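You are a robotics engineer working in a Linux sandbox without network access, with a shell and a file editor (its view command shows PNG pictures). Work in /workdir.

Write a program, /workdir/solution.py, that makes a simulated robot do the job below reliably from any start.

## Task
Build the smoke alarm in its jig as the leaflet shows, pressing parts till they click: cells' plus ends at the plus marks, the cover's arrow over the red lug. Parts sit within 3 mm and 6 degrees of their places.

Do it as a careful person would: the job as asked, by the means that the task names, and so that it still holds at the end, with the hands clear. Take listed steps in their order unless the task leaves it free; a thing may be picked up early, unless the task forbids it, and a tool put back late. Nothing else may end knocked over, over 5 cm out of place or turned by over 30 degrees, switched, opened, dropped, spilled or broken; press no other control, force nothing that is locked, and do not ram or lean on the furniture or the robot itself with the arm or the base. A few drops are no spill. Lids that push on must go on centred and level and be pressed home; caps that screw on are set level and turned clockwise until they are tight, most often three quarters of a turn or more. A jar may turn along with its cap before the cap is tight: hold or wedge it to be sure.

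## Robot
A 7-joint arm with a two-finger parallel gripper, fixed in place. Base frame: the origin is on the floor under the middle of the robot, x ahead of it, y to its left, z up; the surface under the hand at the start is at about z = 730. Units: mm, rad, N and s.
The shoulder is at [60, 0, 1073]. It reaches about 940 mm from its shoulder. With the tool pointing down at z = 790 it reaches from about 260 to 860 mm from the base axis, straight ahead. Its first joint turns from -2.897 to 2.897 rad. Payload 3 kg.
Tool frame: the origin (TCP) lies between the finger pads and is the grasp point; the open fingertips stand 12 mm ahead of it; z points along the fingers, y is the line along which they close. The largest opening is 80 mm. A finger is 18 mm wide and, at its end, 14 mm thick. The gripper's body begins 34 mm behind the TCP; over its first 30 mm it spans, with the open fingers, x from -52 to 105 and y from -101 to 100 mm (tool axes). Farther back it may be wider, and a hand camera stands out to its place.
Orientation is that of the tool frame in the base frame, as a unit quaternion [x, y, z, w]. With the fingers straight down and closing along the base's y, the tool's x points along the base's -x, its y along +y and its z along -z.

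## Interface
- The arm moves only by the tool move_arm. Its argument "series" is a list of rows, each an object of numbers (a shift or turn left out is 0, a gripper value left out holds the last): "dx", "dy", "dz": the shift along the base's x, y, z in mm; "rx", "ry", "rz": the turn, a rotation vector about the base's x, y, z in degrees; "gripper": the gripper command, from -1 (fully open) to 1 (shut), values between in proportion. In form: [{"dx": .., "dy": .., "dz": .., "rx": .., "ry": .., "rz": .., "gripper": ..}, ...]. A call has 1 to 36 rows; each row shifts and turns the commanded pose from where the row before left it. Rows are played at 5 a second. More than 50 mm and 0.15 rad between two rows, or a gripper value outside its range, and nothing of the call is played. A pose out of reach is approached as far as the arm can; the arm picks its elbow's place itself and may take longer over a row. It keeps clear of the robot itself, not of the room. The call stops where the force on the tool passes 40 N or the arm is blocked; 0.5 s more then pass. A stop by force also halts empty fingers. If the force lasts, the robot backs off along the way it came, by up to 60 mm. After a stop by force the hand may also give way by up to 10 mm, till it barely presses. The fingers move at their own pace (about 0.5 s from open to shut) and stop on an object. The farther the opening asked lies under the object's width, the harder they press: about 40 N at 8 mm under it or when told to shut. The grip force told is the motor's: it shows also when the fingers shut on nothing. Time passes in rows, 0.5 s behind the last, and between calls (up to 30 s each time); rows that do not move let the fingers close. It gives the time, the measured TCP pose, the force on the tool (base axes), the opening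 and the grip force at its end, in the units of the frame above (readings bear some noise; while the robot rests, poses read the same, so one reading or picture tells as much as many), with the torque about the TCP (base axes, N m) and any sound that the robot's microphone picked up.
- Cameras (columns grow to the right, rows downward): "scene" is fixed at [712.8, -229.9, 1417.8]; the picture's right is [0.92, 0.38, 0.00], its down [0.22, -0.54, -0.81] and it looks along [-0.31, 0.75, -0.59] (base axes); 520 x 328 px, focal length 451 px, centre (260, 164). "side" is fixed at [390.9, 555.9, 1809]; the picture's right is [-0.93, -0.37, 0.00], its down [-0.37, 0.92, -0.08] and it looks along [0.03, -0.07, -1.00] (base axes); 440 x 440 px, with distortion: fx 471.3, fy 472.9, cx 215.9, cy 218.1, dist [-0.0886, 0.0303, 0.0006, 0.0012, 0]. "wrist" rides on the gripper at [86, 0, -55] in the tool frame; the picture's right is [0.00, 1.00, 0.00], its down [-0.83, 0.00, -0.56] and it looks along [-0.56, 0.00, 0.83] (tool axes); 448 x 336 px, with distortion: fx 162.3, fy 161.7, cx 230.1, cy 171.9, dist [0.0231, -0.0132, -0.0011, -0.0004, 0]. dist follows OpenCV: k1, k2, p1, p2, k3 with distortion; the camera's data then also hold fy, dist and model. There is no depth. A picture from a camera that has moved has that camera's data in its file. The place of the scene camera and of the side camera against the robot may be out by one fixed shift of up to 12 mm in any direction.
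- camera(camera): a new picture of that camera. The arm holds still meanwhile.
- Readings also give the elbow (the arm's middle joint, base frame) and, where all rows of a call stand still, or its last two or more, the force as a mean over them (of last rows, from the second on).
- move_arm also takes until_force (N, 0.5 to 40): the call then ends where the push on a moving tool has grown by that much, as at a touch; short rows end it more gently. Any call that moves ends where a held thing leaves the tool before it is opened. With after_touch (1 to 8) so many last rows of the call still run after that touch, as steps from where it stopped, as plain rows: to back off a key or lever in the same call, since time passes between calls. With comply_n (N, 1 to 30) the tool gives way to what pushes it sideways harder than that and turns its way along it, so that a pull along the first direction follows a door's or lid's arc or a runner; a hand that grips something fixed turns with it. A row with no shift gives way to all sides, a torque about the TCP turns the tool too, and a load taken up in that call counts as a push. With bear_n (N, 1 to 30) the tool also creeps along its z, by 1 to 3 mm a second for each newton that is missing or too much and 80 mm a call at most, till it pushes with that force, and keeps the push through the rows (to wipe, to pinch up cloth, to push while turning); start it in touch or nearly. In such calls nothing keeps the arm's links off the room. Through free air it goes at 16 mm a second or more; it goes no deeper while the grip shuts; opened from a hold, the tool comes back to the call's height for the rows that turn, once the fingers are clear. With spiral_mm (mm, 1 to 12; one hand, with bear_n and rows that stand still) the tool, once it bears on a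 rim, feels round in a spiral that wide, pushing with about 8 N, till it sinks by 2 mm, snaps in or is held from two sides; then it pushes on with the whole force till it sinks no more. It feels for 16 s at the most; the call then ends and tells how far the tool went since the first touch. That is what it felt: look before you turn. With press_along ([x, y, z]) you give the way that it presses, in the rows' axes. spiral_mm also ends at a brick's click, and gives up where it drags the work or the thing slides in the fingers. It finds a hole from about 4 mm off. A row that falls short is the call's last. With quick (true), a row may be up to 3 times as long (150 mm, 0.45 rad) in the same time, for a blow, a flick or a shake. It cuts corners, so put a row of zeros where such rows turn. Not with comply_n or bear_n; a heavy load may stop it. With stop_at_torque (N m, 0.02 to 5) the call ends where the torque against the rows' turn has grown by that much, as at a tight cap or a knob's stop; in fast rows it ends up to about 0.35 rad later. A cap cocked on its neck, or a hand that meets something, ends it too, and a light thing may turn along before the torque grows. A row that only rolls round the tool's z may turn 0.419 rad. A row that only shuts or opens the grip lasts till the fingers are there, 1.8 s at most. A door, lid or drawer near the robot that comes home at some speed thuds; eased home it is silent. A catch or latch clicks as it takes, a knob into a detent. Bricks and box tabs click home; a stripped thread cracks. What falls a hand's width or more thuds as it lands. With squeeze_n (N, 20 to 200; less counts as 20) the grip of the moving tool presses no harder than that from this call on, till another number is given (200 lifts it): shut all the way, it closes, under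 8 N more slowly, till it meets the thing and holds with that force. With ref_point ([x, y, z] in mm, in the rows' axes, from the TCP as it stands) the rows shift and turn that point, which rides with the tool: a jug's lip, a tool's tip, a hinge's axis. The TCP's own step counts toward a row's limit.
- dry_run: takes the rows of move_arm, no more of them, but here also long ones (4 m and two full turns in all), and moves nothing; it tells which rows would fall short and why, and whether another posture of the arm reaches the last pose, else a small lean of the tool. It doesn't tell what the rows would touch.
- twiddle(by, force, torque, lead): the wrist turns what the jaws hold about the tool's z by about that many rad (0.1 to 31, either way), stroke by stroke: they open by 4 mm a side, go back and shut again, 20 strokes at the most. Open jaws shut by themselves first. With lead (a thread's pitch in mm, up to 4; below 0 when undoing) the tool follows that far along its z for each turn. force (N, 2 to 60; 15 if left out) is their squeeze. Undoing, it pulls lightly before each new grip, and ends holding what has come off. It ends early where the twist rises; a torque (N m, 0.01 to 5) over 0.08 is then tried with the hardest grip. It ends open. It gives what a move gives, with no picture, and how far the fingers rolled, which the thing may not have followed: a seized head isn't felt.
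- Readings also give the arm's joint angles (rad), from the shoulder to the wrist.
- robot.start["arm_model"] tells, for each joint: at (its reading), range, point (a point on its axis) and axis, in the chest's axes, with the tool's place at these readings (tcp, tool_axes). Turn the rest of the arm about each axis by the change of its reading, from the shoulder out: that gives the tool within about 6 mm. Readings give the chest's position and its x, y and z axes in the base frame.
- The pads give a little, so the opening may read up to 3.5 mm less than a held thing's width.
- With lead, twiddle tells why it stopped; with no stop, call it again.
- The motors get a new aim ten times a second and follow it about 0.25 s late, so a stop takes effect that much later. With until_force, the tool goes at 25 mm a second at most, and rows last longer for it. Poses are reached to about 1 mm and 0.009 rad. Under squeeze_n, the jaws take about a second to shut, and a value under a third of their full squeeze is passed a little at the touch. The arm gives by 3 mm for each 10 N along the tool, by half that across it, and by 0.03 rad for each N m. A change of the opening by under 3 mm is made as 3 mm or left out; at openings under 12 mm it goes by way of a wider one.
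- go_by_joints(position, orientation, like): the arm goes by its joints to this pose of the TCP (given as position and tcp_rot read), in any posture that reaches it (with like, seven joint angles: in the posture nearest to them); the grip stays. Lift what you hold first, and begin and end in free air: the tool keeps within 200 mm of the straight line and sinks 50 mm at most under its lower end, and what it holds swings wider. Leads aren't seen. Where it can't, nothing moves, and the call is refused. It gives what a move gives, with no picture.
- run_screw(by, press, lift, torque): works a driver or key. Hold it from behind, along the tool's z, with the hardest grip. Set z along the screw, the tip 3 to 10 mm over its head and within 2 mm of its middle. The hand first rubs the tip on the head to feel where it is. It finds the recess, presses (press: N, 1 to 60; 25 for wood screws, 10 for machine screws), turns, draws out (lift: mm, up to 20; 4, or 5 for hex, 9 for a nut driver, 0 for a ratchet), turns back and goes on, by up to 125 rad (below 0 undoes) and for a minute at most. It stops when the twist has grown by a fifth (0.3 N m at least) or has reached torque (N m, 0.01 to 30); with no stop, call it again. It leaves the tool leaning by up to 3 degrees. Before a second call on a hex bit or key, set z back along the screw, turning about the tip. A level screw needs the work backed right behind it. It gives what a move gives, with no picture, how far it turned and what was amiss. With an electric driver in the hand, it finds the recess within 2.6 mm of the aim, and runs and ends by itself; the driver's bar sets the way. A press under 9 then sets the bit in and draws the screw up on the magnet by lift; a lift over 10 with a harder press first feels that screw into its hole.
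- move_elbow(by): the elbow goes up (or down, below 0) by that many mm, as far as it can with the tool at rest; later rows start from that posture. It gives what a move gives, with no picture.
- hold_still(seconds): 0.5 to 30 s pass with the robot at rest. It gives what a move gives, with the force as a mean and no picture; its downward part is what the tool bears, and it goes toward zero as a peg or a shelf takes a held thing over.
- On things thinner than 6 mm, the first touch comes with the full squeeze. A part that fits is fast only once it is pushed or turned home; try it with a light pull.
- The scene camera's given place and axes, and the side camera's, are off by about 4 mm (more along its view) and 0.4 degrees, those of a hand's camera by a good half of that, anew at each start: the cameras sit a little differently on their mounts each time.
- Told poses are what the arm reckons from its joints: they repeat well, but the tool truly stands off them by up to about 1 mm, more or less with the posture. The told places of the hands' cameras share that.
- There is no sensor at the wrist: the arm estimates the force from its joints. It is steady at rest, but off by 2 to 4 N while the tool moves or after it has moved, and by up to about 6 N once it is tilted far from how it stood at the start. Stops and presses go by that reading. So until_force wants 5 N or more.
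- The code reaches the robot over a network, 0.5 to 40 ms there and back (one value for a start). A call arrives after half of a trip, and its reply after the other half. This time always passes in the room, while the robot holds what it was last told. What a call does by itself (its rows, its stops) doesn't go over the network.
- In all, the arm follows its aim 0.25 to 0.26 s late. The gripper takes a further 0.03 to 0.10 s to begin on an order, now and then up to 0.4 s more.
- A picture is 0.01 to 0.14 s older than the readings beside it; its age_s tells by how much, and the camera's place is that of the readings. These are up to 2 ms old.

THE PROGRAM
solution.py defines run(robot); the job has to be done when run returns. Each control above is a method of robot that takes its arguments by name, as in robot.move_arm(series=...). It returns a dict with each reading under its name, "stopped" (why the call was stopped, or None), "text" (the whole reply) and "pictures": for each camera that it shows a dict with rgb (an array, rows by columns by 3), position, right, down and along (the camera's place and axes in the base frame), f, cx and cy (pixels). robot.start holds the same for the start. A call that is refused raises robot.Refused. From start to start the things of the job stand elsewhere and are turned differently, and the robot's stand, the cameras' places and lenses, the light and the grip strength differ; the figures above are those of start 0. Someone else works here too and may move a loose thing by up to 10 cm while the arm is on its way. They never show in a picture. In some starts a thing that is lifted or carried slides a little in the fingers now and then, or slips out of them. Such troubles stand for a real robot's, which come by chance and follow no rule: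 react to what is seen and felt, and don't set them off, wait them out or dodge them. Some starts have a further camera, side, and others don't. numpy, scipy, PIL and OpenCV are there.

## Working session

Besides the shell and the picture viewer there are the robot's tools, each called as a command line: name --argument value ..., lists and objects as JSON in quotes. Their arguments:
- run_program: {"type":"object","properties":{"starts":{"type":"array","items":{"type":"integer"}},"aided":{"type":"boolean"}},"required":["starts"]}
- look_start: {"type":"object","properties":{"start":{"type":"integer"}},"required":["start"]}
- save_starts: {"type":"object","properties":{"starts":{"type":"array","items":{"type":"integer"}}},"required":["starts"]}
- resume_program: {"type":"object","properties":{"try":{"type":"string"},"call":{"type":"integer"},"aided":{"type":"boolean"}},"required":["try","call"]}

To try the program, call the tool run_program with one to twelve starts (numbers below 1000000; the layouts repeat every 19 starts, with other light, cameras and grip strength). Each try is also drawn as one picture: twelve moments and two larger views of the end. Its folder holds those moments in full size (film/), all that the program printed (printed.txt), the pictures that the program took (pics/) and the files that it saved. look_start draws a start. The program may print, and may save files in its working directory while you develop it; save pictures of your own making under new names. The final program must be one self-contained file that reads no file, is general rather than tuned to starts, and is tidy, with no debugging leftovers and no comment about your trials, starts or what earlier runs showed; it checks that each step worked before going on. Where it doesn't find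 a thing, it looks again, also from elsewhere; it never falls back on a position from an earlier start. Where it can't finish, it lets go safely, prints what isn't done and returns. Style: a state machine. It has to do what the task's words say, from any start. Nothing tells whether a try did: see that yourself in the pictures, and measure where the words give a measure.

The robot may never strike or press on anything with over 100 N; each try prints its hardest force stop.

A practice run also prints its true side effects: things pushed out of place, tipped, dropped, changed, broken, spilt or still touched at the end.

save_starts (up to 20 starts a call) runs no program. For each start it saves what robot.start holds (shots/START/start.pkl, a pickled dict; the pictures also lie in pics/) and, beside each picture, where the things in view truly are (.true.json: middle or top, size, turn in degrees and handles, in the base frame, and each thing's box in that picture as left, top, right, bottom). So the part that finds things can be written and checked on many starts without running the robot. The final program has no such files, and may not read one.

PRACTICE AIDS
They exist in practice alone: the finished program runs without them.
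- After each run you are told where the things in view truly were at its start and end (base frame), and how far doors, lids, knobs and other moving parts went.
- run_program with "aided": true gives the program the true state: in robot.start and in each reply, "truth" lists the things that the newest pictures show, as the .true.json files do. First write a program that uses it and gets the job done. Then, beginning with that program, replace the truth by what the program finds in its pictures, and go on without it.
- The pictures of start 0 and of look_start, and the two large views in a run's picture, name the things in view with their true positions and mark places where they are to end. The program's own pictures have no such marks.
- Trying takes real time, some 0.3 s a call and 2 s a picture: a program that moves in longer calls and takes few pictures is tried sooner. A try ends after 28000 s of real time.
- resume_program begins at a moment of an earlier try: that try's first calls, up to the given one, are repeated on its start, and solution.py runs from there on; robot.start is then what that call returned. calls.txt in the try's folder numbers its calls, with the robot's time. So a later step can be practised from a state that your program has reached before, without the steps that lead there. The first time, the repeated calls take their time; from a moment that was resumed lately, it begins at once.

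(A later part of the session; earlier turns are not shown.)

```bash
cd /workdir
D=$(ls -d runs/* | tail -1); wc -l $D/log.txt; cut -c1-150 $D/log.txt | grep -v 'refit' | head -150
```

```text
396 runs/026_start19/log.txt
0 PREPARE shell t0 p0 q3 -0.0
18    feel True z 752.6 dz 752.6 F [-1. -2.  2.]
19 SURVEY shell t28 p8 q3 0.6
35    second cell 0.58 missing []
35 LOCATE shell t47 p16 q3 0.6
41    [308.90 737.37 730.40 | -50.0 0.0 0.0] 0.94 truth d[-3.9 -3.4  0.1] yaw -50.0 tilt 0 z[730.0, 746.0]
41 CHOOSE shell t72 p19 q3 0.1
41    lean None w 3.0
41 PICK shell t72 p19 q3 0.1
50    feel False z 749.7 dz 749.7 F [ 0. -0.  0.]
53    hand 0.76 [ 0.6 -0.8 -0.3] [-0.9 -0.5  0. ] w 3.2 truth d[-5.  -4.3 -0.2] yaw -49.0 tilt 0 z[730.0, 746.0]
54 INSERT shell t87 p21 q3 0.3
56    hand 0.79 [0.  0.  0.2] [-0.2 -0.2 -0. ] w 3.2 truth d[-4.1 -4.9  0.2] yaw -44.0 tilt 1 z[757.0, 776.0]
63    feel False z 759.5 dz -1.1 F [-1.  1.  4.]
66 PRESS shell t101 p22 q3 0.4
66 VERIFY shell t101 p22 q3 0.4
71    verify shell 0.86 [-0.88 -0.04 0.16 | 1.4 -0.5 0.1] truth d[-4.4 -4.6 -0. ] yaw -44.0 tilt 0 z[740.0, 756.0]
71 >> shell: seated
71 LOCATE board t107 p24 q3 0.0
77    [235.62 603.71 742.06 | -31.5 10.6 2.8] 0.71 truth d[ 0.3 -1.6  7.3] yaw -32.0 tilt 11 z[730.0, 772.0]
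77 CHOOSE board t118 p27 q3 0.9
77    lean None w 12.6
77 PICK board t118 p27 q3 0.9
86    feel False z 753.9 dz -6.7 F [ 1.  1. -1.]
89    hand 0.85 [ 0.  -0.1 -0.2] [ 0.   0.1 -0.3] w 11.9 truth d[ 1.3 -1.5  7.1] yaw -31.0 tilt 11 z[730.0, 772.0]
90 INSERT board t134 p29 q3 0.6
92    hand 0.74 [-0.  -0.1 -0.2] [ 0.6 -0.2 -0. ] w 11.9 truth d[ 0.2 -0.3 -1.5] yaw -44.0 tilt 1 z[766.0, 785.0]
99    feel True z 768.1 dz -0.2 F [-1.  0.  0.]
102 PRESS board t148 p30 q3 0.5
102 VERIFY board t148 p30 q3 0.5
107    verify board 0.80 [0.31 0.21 0.26 | 0.4 0.3 -0.2] truth d[-0.9 -0.1 -0.7] yaw -44.0 tilt 0 z[748.0, 767.0]
107 >> board: seated
107 SURVEY chamber t155 p32 q3 0.1
123    second cell 0.57 missing []
123 LOCATE chamber t172 p40 q3 0.5
127    [419.05 656.49 730.40 | -131.5 0.0 0.0] 0.84 truth d[-1.  -0.5 -0. ] yaw -132.0 tilt 0 z[730.0, 740.0]
127 CHOOSE chamber t190 p42 q3 0.1
127    lean None w 39.3
127 PICK chamber t190 p42 q3 0.1
136    feel False z 744.0 dz -24.3 F [-1.  0.  0.]
139    hand 0.71 [-0.5 -0.8 -0.8] [ 0.1 -0.4  0. ] w 37.7 truth d[-0.9 -1.   0.1] yaw -132.0 tilt 0 z[730.0, 741.0]
140 INSERT chamber t204 p44 q3 0.3
142    hand 0.67 [-0.  -0.   0.1] [ 0.1 -0.2 -0. ] w 37.7 truth d[-0.5 -0.1 -0.4] yaw -44.0 tilt 1 z[767.0, 778.0]
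149    feel True z 765.0 dz 1.5 F [ 1. -1.  2.]
154     heard snap F [-4.8, -9.6, 18.6]
155    pushed 21 dz 0.1
158 VERIFY chamber t225 p45 q3 0.6
163    verify chamber 0.81 [-0.29 -0.06 0.25 | 0.6 0.3 -0.1] truth d[-0.3 -0.2  0. ] yaw -44.0 tilt 0 z[750.0, 760.0]
163 >> chamber: seated
163 LOCATE emitter t231 p47 q3 0.2
167    [544.03 439.18 734.37 | 48.6 90.0 0.0] 0.83 truth d[-1.1 -0.1 -0.4] yaw -132.0 tilt 90 z[730.0, 738.0]
167 CHOOSE emitter t237 p49 q3 0.5
167    lean 50.0 w 11.6
167 PICK emitter t237 p49 q3 0.5
171    feel False z 746.1 dz -17.4 F [-2. -0. -0.]
174    hand 0.83 [-0.2 -0.2 -0.2] [ 0.   0.1 -0.1] w 11.0 truth d[-0.9 -0.4 -0.7] yaw 128.0 tilt 90 z[730.0, 738.0]
175 PARK emitter t247 p51 q3 0.6
177    hand 0.46 [ 0. -0. -0.] [-0.  0.  0.] w 11.0 truth d[ 0.2 -1.2  0.1] yaw 157.0 tilt 7 z[755.0, 775.0]
178    feel False z 752.8 dz -10.7 F [ 1.  1. -2.]
179    feel True z 749.4 dz -14.1 F [ 1.  1. -1.]
182 LOCATE emitter t259 p52 q3 0.0
187    [563.35 380.65 730.40 | -26.0 0.0 0.0] 0.85 truth d[-1.3 -0.6 -0.7] yaw 157.0 tilt 0 z[730.0, 749.0]
187 CHOOSE emitter t266 p54 q3 0.1
187    lean None w 11.6
187 PICK emitter t266 p54 q3 0.1
196    feel False z 750.1 dz -13.4 F [-1.  0.  1.]
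199    hand 0.94 [-0.4 -0.9 -0.5] [ 0.  -0.4 -0.4] w 11.0 truth d[-0.3 -0.5 -0.1] yaw 155.0 tilt 0 z[730.0, 749.0]
200 INSERT emitter t281 p56 q3 0.5
202    hand 0.99 [-0.  -0.   0.1] [ 0.1 -0.1 -0. ] w 11.0 truth d[ 0.1 -1.  -0.1] yaw 137.0 tilt 1 z[769.0, 788.0]
209    feel True z 773.6 dz 1.4 F [-0. -0.  0.]
216    pushed 21 dz 0.6
217     heard snap F [-0.6, 0.5, 0.3]
219 VERIFY emitter t302 p57 q3 0.5
224    verify emitter 0.76 [0.05 0.19 1.21 | 0.1 -0.2 -0.1] truth d[-1.5 -0.7 -1.8] yaw 136.0 tilt 0 z[752.0, 771.0]
224 >> emitter: seated
224 LOCATE receiver t308 p59 q3 0.1
228    [584.26 298.40 734.37 | -116.4 90.0 0.0] 0.80 truth d[-0.2 -0.1 -0.4] yaw 63.0 tilt 90 z[730.0, 738.0]
228 CHOOSE receiver t315 p61 q3 0.4
228    lean 50.0 w 11.6
228 PICK receiver t315 p61 q3 0.4
235    feel False z 745.9 dz -26.3 F [ 2.  0. -2.]
238    hand 0.62 [-0.5 -0.7 -0.6] [-0.1  0.2  0.1] w 11.0 truth d[-0.8  0.1 -1.2] yaw 62.0 tilt 90 z[730.0, 738.0]
239 PARK receiver t328 p63 q3 0.6
241    hand 0.48 [-0.   0.   0.1] [ 0.2 -0.1 -0. ] w 11.0 truth d[ 0.3 -0.7  0.8] yaw -167.0 tilt 6 z[755.0, 775.0]
242    feel False z 751.9 dz -20.3 F [ 2.  1. -1.]
243    feel True z 748.0 dz -24.2 F [ 2.  1. -1.]
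246 LOCATE receiver t341 p64 q3 0.3
251    [554.47 259.54 730.40 | 8.9 0.0 0.0] 0.78 truth d[-0.5 -0.5 -0.6] yaw -167.0 tilt 0 z[730.0, 749.0]
251 CHOOSE receiver t349 p66 q3 0.1
251    lean None w 11.6
251 PICK receiver t349 p66 q3 0.1
259    feel False z 751.2 dz -21.0 F [ 0. -0.  1.]
262    hand 0.92 [-0.4  0.5 -0.3] [-0.  -0.1  0.3] w 11.2 truth d[-0.8 -0.9  0. ] yaw -174.0 tilt 0 z[730.0, 749.0]
263 INSERT receiver t360 p68 q3 -0.0
265    hand 0.96 [-0.   0.1  0.2] [-0.4 -0.2  0.1] w 11.2 truth d[-0.2 -1.  -0. ] yaw -47.0 tilt 0 z[771.0, 790.0]
272    feel True z 776.0 dz 3.8 F [-1. -1.  1.]
275    feel True z 776.5 dz 4.3 F [-1. -1.  0.]
277    feel True z 776.9 dz 4.7 F [-0. -1. -0.]
279    feel True z 774.6 dz 2.4 F [-0. -2. -1.]
283     heard snap F [-5.7, -7.6, 11.4]
284    pushed 21 dz 0.6
287 VERIFY receiver t389 p69 q3 0.4
292    verify receiver 0.47 [0.21 -0.09 -0.00 | -180.0 -0.0 -0.0] truth d[-0.7 -0.4 -0.7] yaw -46.0 tilt 0 z[752.0, 771.0]
292 >> receiver: seated
292 LOCATE pipe t395 p71 q3 0.1
296    [468.08 428.37 735.86 | -144.3 90.0 0.0] 0.92 truth d[-0.9 -0.5  0.1] yaw -145.0 tilt 90 z[730.0, 742.0]
296 CHOOSE pipe t401 p73 q3 0.4
296    lean 0 w 21.5
296 PICK pipe t401 p73 q3 0.4
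305    feel False z 743.9 dz -28.3 F [-1. -0. -0.]
308    hand 0.81 [-0.5 -0.6 -0.8] [ 0.1 -0.  -0.5] w 21.6 truth d[ 0.3  0.1 -0.6] yaw -143.0 tilt 90 z[730.0, 742.0]
309 PARK pipe t414 p75 q3 0.3
311    hand 0.77 [ 0.  -0.  -0.1] [-0.3  0.   0. ] w 21.6 truth d[-0.6 -0.5 -0.6] yaw -42.0 tilt 90 z[754.0, 766.0]
312    feel False z 746.1 dz -26.1 F [-1.  0. -1.]
313    feel True z 743.7 dz -28.5 F [-1.  0. -1.]
316 LOCATE pipe t423 p76 q3 0.6
321    [480.05 391.49 735.86 | -77.5 90.0 0.0] 0.88 truth d[-1.  -0.8  0.1] yaw 11.0 tilt 90 z[728.0, 744.0]
321 CHOOSE pipe t429 p78 q3 0.2
321    lean 50.0 w 10.9
321 PICK pipe t429 p78 q3 0.2
327    feel False z 745.8 dz -26.4 F [ 2. -0. -0.]
330    hand 0.12 [0. 0. 0.] [ 0. -0.  0.] w 10.9 truth d[-0.9 -0.8  2.2] yaw 13.0 tilt 90 z[730.0, 746.0]
331 PARK pipe t440 p80 q3 0.8
333    hand 0.00 [-0. -0.  0.] [-0. -0. -0.] w 10.9 truth d[ 0.8 -1.   0.6] yaw -15.0 tilt 7 z[755.0, 779.0]
334    feel False z 751.1 dz -21.1 F [-3. -2. -1.]
335    feel True z 747.7 dz -24.5 F [-3. -2. -1.]
338 LOCATE pipe t453 p81 q3 0.2
343    [489.17 372.02 730.40 | -0.0 0.0 0.0] 0.95 truth d[-1.2 -0.  -0.1] yaw -15.0 tilt 0 z[730.0, 752.0]
343 CHOOSE pipe t460 p83 q3 0.4
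343    lean None w 11.3
343 PICK pipe t460 p83 q3 0.4
348    feel False z 750.2 dz -22.0 F [ 1. -1.  1.]
351    hand 0.87 [-0.6 -0.4 -0.8] [-0.  -0.2  0. ] w 10.6 truth d[-0.1 -0.5 -0.9] yaw -14.0 tilt 0 z[730.0, 753.0]
352 INSERT pipe t470 p85 q3 0.3
354    hand 0.98 [-0.1 -0.1  0. ] [ 0.3 -0.3  0. ] w 10.6 truth d[ 0.2 -0.3 -0.9] yaw 30.0 tilt 0 z[767.0, 789.0]
359    feel True z 771.2 dz 1.8 F [-0. -1. -1.]
362 PRESS pipe t481 p86 q3 0.5
367    feel True z 785.0 dz 1.0 F [ 0. -1.  2.]
373     heard snap F [-0.3, -4.9, 18.2]
374    pushed 38 dz -0.3
375 VERIFY pipe t497 p86 q3 0.3
380    verify pipe 0.86 [0.39 0.04 0.45 | 90.0 -0.8 -1.3] truth d[-0.8 -0.1 -0.4] yaw 32.0 tilt 0 z[750.0, 772.0]
380 >> pipe: seated
380 LOCATE radio t503 p88 q3 -0.1
384    [359.79 336.53 736.70 | -27.3 90.0 0.0] 0.89 truth d[-0.8  0.6 -0.7] yaw 152.0 tilt 90 z[730.0, 743.0]
384 CHOOSE radio t510 p90 q3 0.3
384    lean 0 w 19.5
384 PICK radio t510 p90 q3 0.3
393    feel False z 744.6 dz -39.4 F [-0.  1.  0.]
396    hand 0.94 [-0.2 -0.5 -0.4] [-0.1  0.1 -0.4] w 19.1 truth d[-1.3 -0.4 -0.1] yaw 90.0 tilt 90 z[730.0, 743.0]
```

```bash
cd /workdir; cut -c1-170 runs/026_start19/log.txt | grep -v refit | tail -n +151
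```

```text
397 PARK radio t522 p92 q3 0.2
399    hand 0.96 [-0.   0.   1.3] [-0.3  1.8  0.2] w 19.1 truth d[-1.2  0.1 -1.1] yaw 86.0 tilt 89 z[752.0, 766.0]
400    feel False z 749.1 dz -34.9 F [ 0. -0.  0.]
401    feel True z 748.5 dz -35.5 F [ 0. -0.  1.]
404 LOCATE radio t530 p93 q3 0.2
409    [329.70 354.99 736.70 | -139.8 90.0 -101.8] 0.81 truth d[-0.8 -0.4 -0.7] yaw 141.0 tilt 90 z[730.0, 743.0]
409 CHOOSE radio t536 p95 q3 0.6
409    lean 50.0 w 22.6
409 PICK radio t536 p95 q3 0.6
414    feel False z 745.9 dz -38.1 F [ 0. -1.  0.]
417    hand 0.60 [-0.2  0.1 -0.3] [ 0.1  0.1 -0.3] w 22.1 truth d[-0.7  0.8 -0.1] yaw 60.0 tilt 90 z[730.0, 743.0]
418 PARK radio t545 p97 q3 0.9
420    hand 1.00 [-0.   0.   0.2] [-0.3 -0.1  0.1] w 22.1 truth d[-0.1 -0.1  0.2] yaw 156.0 tilt 7 z[755.0, 777.0]
421    feel False z 751.6 dz -32.4 F [-1.  0. -1.]
422    feel True z 748.3 dz -35.7 F [-0.  0. -0.]
425 LOCATE radio t556 p98 q3 0.3
430    [336.76 351.70 730.40 | -24.1 0.0 0.0] 0.80 truth d[-0.8 -0.7 -0.1] yaw 156.0 tilt 0 z[730.0, 750.0]
430 CHOOSE radio t563 p100 q3 0.1
430    lean None w 12.6
430 PICK radio t563 p100 q3 0.1
434    feel False z 750.1 dz -33.9 F [-0. -0. -0.]
437    hand 0.89 [-0.5 -0.2 -0.5] [ 0.  -0.6 -0.1] w 12.4 truth d[-1.  -0.9 -0.7] yaw 155.0 tilt 0 z[730.0, 750.0]
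438 INSERT radio t571 p102 q3 0.2
440    hand 0.91 [-0.3  0.1  0.1] [-0.3 -1.4  0. ] w 12.4 truth d[-0.7 -0.7 -0.9] yaw 133.0 tilt 0 z[766.0, 786.0]
447    feel True z 770.4 dz 1.4 F [ 1. -0.  1.]
451     heard snap F [-2.4, -3.3, 14.9]
452    pushed 21 dz 0.5
455 VERIFY radio t590 p103 q3 0.2
460    verify radio 0.63 [0.14 -0.03 -0.23 | -0.3 1.2 1.5] truth d[-0.9  0.3  0.3] yaw 133.0 tilt 0 z[750.0, 770.0]
460 >> radio: seated
460 LOCATE horn t596 p105 q3 0.6
464    [459.46 310.49 730.40 | 9.7 0.0 0.0] 0.85 truth d[-0.5 -0.5 -0.4] yaw 171.0 tilt 0 z[730.0, 746.0]
464 CHOOSE horn t602 p107 q3 0.2
464    lean None w 24.5
464 PICK horn t602 p107 q3 0.2
472    feel False z 749.8 dz -19.2 F [-0. -1.  1.]
475    hand 0.84 [-0.1 -0.4 -0. ] [ 0.1  0.4 -0. ] w 23.3 truth d[-0.9 -0.7 -0.5] yaw 171.0 tilt 1 z[730.0, 746.0]
476 INSERT horn t614 p109 q3 0.3
478    hand 0.77 [-0.1 -0.1  0.1] [ 0.3 -0.4 -0. ] w 23.3 truth d[-0.7 -1.  -0.4] yaw 175.0 tilt 1 z[765.0, 781.0]
485    feel True z 770.8 dz 1.2 F [ 0. -0.  1.]
490     heard snap F [-3.0, -6.6, 16.8]
491    pushed 21 dz -0.3
494 VERIFY horn t634 p110 q3 0.4
499    verify horn 0.77 [0.09 -0.15 0.51 | 60.0 -0.6 0.1] truth d[-0.5  0.2 -0.7] yaw 175.0 tilt 0 z[750.0, 766.0]
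499 >> horn: seated
499 LOCATE screen t640 p112 q3 -0.0
503    [419.09 370.83 730.40 | 0.8 0.0 0.0] 0.77 truth d[-1.1 -0.8 -0.6] yaw -153.0 tilt 0 z[730.0, 757.0]
503 CHOOSE screen t647 p114 q3 0.3
503    lean None w 44.6
503 PICK screen t647 p114 q3 0.3
510    feel False z 755.2 dz -14.4 F [-1.  0.  0.]
513    hand 0.41 [-0.5 -0.1 -0.5] [0.1 0.  0. ] w 43.6 truth d[ 0.1 -1.3 -0.1] yaw -154.0 tilt 0 z[731.0, 758.0]
514 INSERT screen t658 p116 q3 0.3
516    hand 0.34 [ 0.  -0.1 -0.2] [-0.   0.2  0. ] w 43.6 truth d[-0.1 -0.7 -0.7] yaw -141.0 tilt 0 z[771.0, 798.0]
522    feel True z 774.9 dz -0.9 F [1. 0. 1.]
525 PRESS screen t670 p117 q3 0.4
529    feel True z 789.0 dz -0.2 F [0. 1. 1.]
530 VERIFY screen t677 p117 q3 0.4
535    verify screen 0.77 [-1.44 0.67 0.88 | 58.6 -0.6 -0.1] truth d[-0.4 -0.7 -1.8] yaw -141.0 tilt 0 z[750.0, 777.0]
535 >> screen: seated
535 LOCATE lid t683 p119 q3 0.1
539    [308.15 509.41 730.40 | 4.8 0.0 0.0] 0.99 truth d[-1.2 -0.4 -0.3] yaw 129.0 tilt 0 z[730.0, 742.0]
539 CHOOSE lid t689 p121 q3 0.5
539    lean None w 44.6
539 PICK lid t689 p121 q3 0.5
545    feel False z 749.2 dz -40.0 F [-0.  0.  0.]
548    hand 0.92 [-0.5 -0.3 -0.6] [ 0.2 -0.6 -0. ] w 42.5 truth d[-0.3 -0.9 -0.9] yaw 129.0 tilt 0 z[730.0, 743.0]
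549 INSERT lid t698 p123 q3 0.4
551    hand 0.96 [-0.1  0.   0.2] [ 0.3 -0.6  0. ] w 42.5 truth d[-0.1 -0.5  0.1] yaw 122.0 tilt 1 z[787.0, 800.0]
558    feel True z 792.9 dz -0.4 F [ 0. -1.  1.]
563     heard snap F [-4.1, -7.9, 18.9]
564    pushed 21 dz -1.5
567 VERIFY lid t718 p124 q3 0.4
572    verify lid 0.00 [-0.03 0.02 2.36 | -15.0 -0.0 -0.0] truth d[-0.2 -0.7 -5.3] yaw 122.0 tilt 0 z[773.0, 785.0]
572 >> lid: seated
572 LOCATE first cell t724 p126 q3 0.1
578    [147.72 527.63 737.03 | 156.3 90.0 0.0] 0.70 truth d[-0.7 -0.6 -0. ] yaw 156.0 tilt 0 z[730.0, 744.0]
578 CHOOSE first cell t735 p129 q3 0.9
578    lean None w 50.0
578 PICK first cell t735 p129 q3 0.9
587    feel False z 747.8 dz -45.5 F [-1. -1.  0.]
590    hand 0.62 [-0.5 -0.1 -0.9] [-0.1  0.   0. ] w 49.4 truth d[-1.4 -0.8 -0.9] yaw 156.0 tilt 0 z[730.0, 744.0]
591 INSERT first cell t752 p131 q3 0.3
593    hand 0.93 [ 0.  -0.  -0.1] [ 0.1 -0.  -0. ] w 49.4 truth d[ 0.3  0.1 -0.2] yaw -45.0 tilt 0 z[763.0, 777.0]
599    feel False z 767.8 dz -25.5 F [-0. -1. -0.]
602 PRESS first cell t768 p132 q3 0.8
608     heard snap F [0.0, -1.3, 0.1]
608    feel True z 770.0 dz 0.8 F [ 0. -1.  0.]
609 VERIFY first cell t780 p132 q3 0.3
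614    verify first cell 0.57 [-0.53 -0.65 -1.15 | 0.0 -0.7 0.3] truth d[ 1.7 -2.  -0.9] yaw -47.0 tilt 28 z[741.0, 760.0]
614 >> first cell: seated
614 LOCATE second cell t786 p134 q3 -0.0
620    [88.79 638.09 737.02 | 143.4 90.0 0.0] 0.73 truth d[-0.8 -0.1 -0. ] yaw 143.0 tilt 0 z[730.0, 744.0]
620 CHOOSE second cell t798 p137 q3 0.9
620    lean 0 w 13.2
620 PICK second cell t798 p137 q3 0.9
629    feel False z 743.8 dz -25.4 F [0. 0. 1.]
632    hand 0.49 [-0.2 -0.2 -0.6] [-0.  -0.8 -0.7] w 13.2 truth d[-0.8 -0.4 -0.6] yaw 143.0 tilt 1 z[730.0, 744.0]
633 PARK second cell t812 p139 q3 0.6
635    hand 0.52 [ 0.  -0.1  0.2] [-0.1 -1.8  0.3] w 13.2 truth d[-1.1  0.3 -0.5] yaw 146.0 tilt 1 z[754.0, 769.0]
636    feel False z 747.0 dz -22.2 F [-0. -2.  0.]
637    feel True z 744.0 dz -25.2 F [-0. -2.  1.]
640 LOCATE second cell t820 p140 q3 0.6
647    [111.09 660.05 737.02 | 145.7 90.0 0.0] 0.73 truth d[-1.1 -0.1 -0. ] yaw 146.0 tilt 0 z[730.0, 744.0]
647 CHOOSE second cell t832 p143 q3 0.1
647    lean None w 50.0
647 PICK second cell t832 p143 q3 0.1
656    feel False z 747.7 dz -21.5 F [ 0. -0.  0.]
659    hand 0.56 [-0.4  0.2 -0.7] [-0.1 -0.   0.2] w 49.4 truth d[-1.2 -0.4 -0.7] yaw 146.0 tilt 0 z[730.0, 744.0]
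660 INSERT second cell t846 p145 q3 0.3
660 >> second cell: there is no room at its seat
660 RECOVER second cell t846 p145 q3 0.3
661 PARK second cell t847 p145 q3 0.3
663    hand 0.71 [-0.  -0.  -0.5] [-0.4 -0.   0.1] w 49.4 truth d[-0.2 -0.6 -0.6] yaw -125.0 tilt 0 z[754.0, 769.0]
664    feel False z 749.8 dz -19.4 F [ 0. -1. -0.]
665    feel True z 747.8 dz -21.4 F [ 0. -1.  0.]
668 LOCATE second cell t858 p146 q3 0.6
675    [111.99 660.93 737.02 | -124.4 90.0 -0.0] 0.71 truth d[-1.  -0.9 -0. ] yaw -125.0 tilt 0 z[730.0, 744.0]
675 CHOOSE second cell t870 p149 q3 0.1
675    lean None w 50.0
675 PICK second cell t870 p149 q3 0.1
682    feel False z 748.0 dz -21.2 F [0. 0. 1.]
685    hand 0.65 [-0.5 -0.4 -0.7] [-0.2 -0.   0.6] w 49.4 truth d[ 0.1 -1.7 -0.8] yaw -125.0 tilt 0 z[730.0, 744.0]
686 INSERT second cell t884 p151 q3 0.6
688    hand 0.64 [ 0.  -0.  -0.3] [ 0.5  0.  -0.2] w 49.4 truth d[ 0.2 -0.6 -1. ] yaw -45.0 tilt 0 z[762.0, 777.0]
694    feel False z 767.9 dz -1.3 F [0. 1. 1.]
697 PRESS second cell t898 p152 q3 0.8
706    feel True z 769.7 dz 0.5 F [ 0.  0. -0.]
707 VERIFY second cell t914 p152 q3 0.4
712    verify second cell 0.64 [0.40 -0.92 -0.91 | 0.0 0.2 1.1] truth d[ 0.  -0.5  0. ] yaw -46.0 tilt 22 z[741.0, 759.0]
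712 >> second cell: seated
712 LOCATE cover t920 p154 q3 0.0
716    [682.73 364.36 730.40 | 58.8 0.0 0.0] 0.83 truth d[-0.7 -0.4 -0.2] yaw 59.0 tilt 0 z[730.0, 773.0]
716 CHOOSE cover t928 p156 q3 0.3
716    lean None w 53.2
716 PICK cover t928 p156 q3 0.3
726    feel False z 773.7 dz 4.5 F [ 0. -1. -1.]
729    hand 0.94 [0.7 0.6 0.4] [-0.  -0.1 -1. ] w 53.3 truth d[-0.1 -0.9  0.2] yaw 59.0 tilt 0 z[730.0, 774.0]
730 INSERT cover t942 p158 q3 0.1
733    hand 0.83 [0.2 0.2 1.6] [-0.5 -0.1  0.4] w 53.2 truth d[-1.  -0.5  1. ] yaw -48.0 tilt 0 z[765.0, 810.0]
740    feel True z 793.7 dz 1.0 F [-0. -1.  2.]
746     heard snap F [-2.5, -5.5, 19.6]
747    pushed 21 dz -0.3
750 VERIFY cover t971 p159 q3 0.9
755    verify cover 0.91 [-0.18 0.42 0.27 | -2.6 -0.0 0.4] truth d[-0.8 -0.9 -0.1] yaw -47.0 tilt 0 z[747.0, 791.0]
755 >> cover: seated
755 LOCATE button t977 p161 q3 0.5
759    [513.04 407.24 730.40 | 15.1 0.0 0.0] 0.96 truth d[-1.  -0.2 -0.6] yaw 26.0 tilt 0 z[730.0, 743.0]
759 CHOOSE button t984 p163 q3 0.0
759    lean None w 16.2
759 PICK button t984 p163 q3 0.0
768    feel False z 749.8 dz -42.9 F [0. 0. 1.]
771    hand 0.66 [-0.2 -0.5 -0.1] [ 0.1 -0.1  0. ] w 14.8 truth d[-0.8 -0.5  0.2] yaw 26.0 tilt 1 z[730.0, 743.0]
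772 INSERT button t998 p165 q3 0.4
774    hand 0.60 [-0.  -0.1 -0.1] [ 0.4 -0.2 -0. ] w 14.8 truth d[-0.8 -0.9 -0.2] yaw 25.0 tilt 1 z[792.0, 805.0]
777    feel True z 796.7 dz 1.0 F [ 0. -1.  2.]
781     heard snap F [-3.3, -5.9, 15.3]
782    pushed 21 dz -0.3
785 VERIFY button t1012 p166 q3 0.4
790    verify button 0.74 [0.68 -0.03 0.17 | 60.0 0.3 0.4] truth d[-1.2 -0.8  0. ] yaw 24.0 tilt 0 z[776.0, 789.0]
790 >> button: seated
790 LOCATE cap t1019 p168 q3 0.1
794    [345.64 431.64 730.40 | 8.2 0.0 0.0] 0.96 truth d[-0.6 -0.6 -0.4] yaw -58.0 tilt 0 z[730.0, 758.0]
794 CHOOSE cap t1026 p170 q3 0.5
794    lean 0 w 15.0
794 PICK cap t1026 p170 q3 0.5
803    feel False z 760.5 dz -35.2 F [1. 0. 1.]
806    hand 0.97 [-0.7 -0.4 -0. ] [ 0. -0.  0.] w 14.6 truth d[-0.8 -1.4 -0.4] yaw -58.0 tilt 0 z[730.0, 758.0]
807 PARK cap t1037 p172 q3 0.5
807 >> cap: no free place on the table
807 RECOVER cap t1037 p172 q3 0.5
808 PARK cap t1069 p172 q3 0.5
808 >> cap: no free place on the table
808 RECOVER cap t1069 p172 q3 0.5
809 PARK cap t1100 p172 q3 0.6
809 >> cap: no free place on the table
809 RECOVER cap t1100 p172 q3 0.6
810 PARK cap t1131 p172 q3 0.6
810 >> cap: no free place on the table
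810 RECOVER cap t1131 p172 q3 0.6
811 PARK cap t1163 p172 q3 0.7
811 >> cap: no free place on the table
811 RECOVER cap t1163 p172 q3 0.7
812 PARK cap t1194 p172 q3 0.7
812 >> cap: no free place on the table
812 RECOVER cap t1194 p172 q3 0.7
813 PARK cap t1225 p172 q3 0.7
813 >> cap: no free place on the table
813 RECOVER cap t1225 p172 q3 0.7
814 PARK cap t1257 p172 q3 0.8
814 >> cap: no free place on the table
814 RECOVER cap t1257 p172 q3 0.8
815 PARK cap t1288 p172 q3 0.8
815 >> cap: no free place on the table
815 RECOVER cap t1288 p172 q3 0.8
816 PARK cap t1319 p172 q3 0.8
816 >> cap: no free place on the table
816 RECOVER cap t1319 p172 q3 0.8
817 PARK cap t1351 p172 q3 0.8
817 >> cap: no free place on the table
817 RECOVER cap t1351 p172 q3 0.8
818 PARK cap t1382 p172 q3 0.8
818 >> cap: no free place on the table
818 RECOVER cap t1382 p172 q3 0.8
819 PARK cap t1413 p172 q3 0.7
819 >> cap: no free place on the table
819 RECOVER cap t1413 p172 q3 0.7
820 PARK cap t1445 p172 q3 0.7
820 >> cap: no free place on the table
820 RECOVER cap t1445 p172 q3 0.7
821 PARK cap t1476 p172 q3 0.8
821 >> cap: no free place on the table
821 FINISH cap t1476 p172 q3 0.8
824    feel True z 760.0 dz -35.7 F [-1.  1.  1.]
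827 >> not done: cap
```

```bash
cd /workdir; wc -l src/*.py; cat harness.py
```

```text
   64 src/a_base.py
  184 src/b_model.py
  304 src/c_view.py
   65 src/d_kin.py
  114 src/e_arm.py
  112 src/f_room.py
  104 src/g_grips.py
  328 src/h_find.py
  132 src/i_bench.py
   88 src/j_survey.py
  119 src/k_job.py
  378 src/l_machine.py
 1992 total
import sys; sys.path.insert(0,'/workdir')
import warnings; warnings.filterwarnings("ignore")
import core,time,traceback,pickle
from core import *
from dev import TN,P
class Spy:
    def __init__(s,r):
        s.r=r; s.start=r.start; s.Refused=r.Refused; s.n=0; s.pics=0; s.truth=[]; s.f=open('log.txt','w'); s.t=0; s.views=[]
    def log(s,*x): print('%d'%s.n,*x,file=s.f,flush=True)
    def __getattr__(s,k):
        f=getattr(s.r,k)
        def g(**kw):
            s.n+=1; r=f(**kw); s.t=r.get('time',s.t)
            if k=='camera': s.pics+=1; s.truth=r.get('truth',[])
            st=r.get('stopped') or next((x for x in r if x.startswith('out of reach')),None)
            if r.get('heard'): s.log('    heard',r['heard'],'F',r.get('ft_force'))
            if st and not ('until_force' in kw and 'left' not in st and 'block' not in st): s.log('    STOP',st[:110],r.get('ft_force'),'w',r.get('width'))
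            return r
        return g
def off(spy,kind,pose):
    t=Thing(kind,pose); U=[u for u in spy.truth if u['name']==TN.get(kind)]
    if not U: return ''
    u=min(U,key=lambda u:norm(np.array(u['centre'])-t.centre)); return 'truth d%s yaw %s tilt %s z%s'%(np.round(np.array(u['centre'])-t.centre,1),u['yaw'],u['tilt'],u['foot_top_z'])
def run(robot,tweak=None,state=None):
    spy=Spy(robot); job=core.Job(spy); L=spy.log; a=job.arm; b=job.bench
    def wrapm(obj,name,after=None,before=None):
        f=getattr(obj,name)
        def g(*x,**k):
            if before: before(*x,**k)
            r=f(*x,**k)
            if after: after(r,*x,**k)
            return r
        g.__name__=name; setattr(obj,name,g)
    def dump(n):
        pickle.dump(dict(things={k:(t.kind,t.pose,t.score) for k,t in b.things.items()},mount=b.mount,seated=b.seated,offsets=job.offsets,todo=len(job.todo)),open(f'st{spy.n}.pkl','wb'))
    for n in 'prepare survey locate search choose pick park insert press verify recover finish'.split():
        def bef(n=n):
            L(n.upper(),job.subject,'t%.0f p%d q3 %.1f'%(spy.t,spy.pics,a.joints[2]))
            if n in('locate','survey'): dump(n)
        wrapm(job,n,before=bef)
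    wrapm(job,'survey',lambda r:L('  ',' '.join('%s %.2f'%(k,t.score) for k,t in b.things.items() if t.score<.6),'missing',[k for k in LARGEST_FIRST if k not in b.things]))
    wrapm(job,'locate',lambda r:job.subject in b.things and L('  ',P(b.things[job.subject].pose),'%.2f'%b.things[job.subject].score,off(spy,job.kind,b.things[job.subject].pose)))
    wrapm(job,'choose',lambda r:job.plan and L('   lean',job.plan.lean,'w',round(job.plan.grip.width,1)))
    def fiv(r,v,p,lee):
        d=(inverse(v.tool)@r[0])-(inverse(v.tool)@p); L('   hand %.2f'%r[1],np.round(d[:3,3],1),np.round(np.degrees(v.tool[:3,:3].T@turn_between(p,r[0])),1),'w',a.width,off(spy,job.kind,r[0]))
    wrapm(job,'fit_in_view',fiv)
    ref=[0]
    def setref(t): ref[0]=t[2,3]
    wrapm(job,'lower',before=setref); wrapm(job,'pressing_pose',lambda r:setref(r[0]))
    wrapm(a,'feel_down',lambda r,*x:L('   feel',r,'z %.1f dz %.1f'%(a.pose[2,3],a.pose[2,3]-ref[0]),'F',a.force.round(0)))
    wrapm(job,'push',lambda r,f:L('   pushed',f,'dz %.1f'%(a.pose[2,3]-ref[0])))
    f0=core.fit
    def fit2(*x,**k):
        r=f0(*x,**k); who=sys._getframe(1)
        if who.f_code.co_name in('verify','refit'):
            st=who.f_locals['step']; L('  ',who.f_code.co_name,st.name,'%.2f'%r[1],P(inverse(b.things[st.base].pose@st.seat)@r[0]),off(spy,st.kind,r[0]) if who.f_code.co_name=='verify' else '')
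        return r
    core.fit=fit2; core.print=lambda *x:L('>>',*x)
    if state:
        S=pickle.load(open(state,'rb')); b.things={k:Thing(*v) for k,v in S['things'].items()}; b.mount=S['mount']; b.seated=S['seated']; job.offsets=S['offsets']; job.todo=job.todo[-S['todo']:]; job.begin_step(); job.prepare=lambda:job.survey
    if tweak: tweak(job,spy)
    try: job.run()
    except Exception: L(traceback.format_exc()); print('CRASH')
    print('left',len(job.todo))
```

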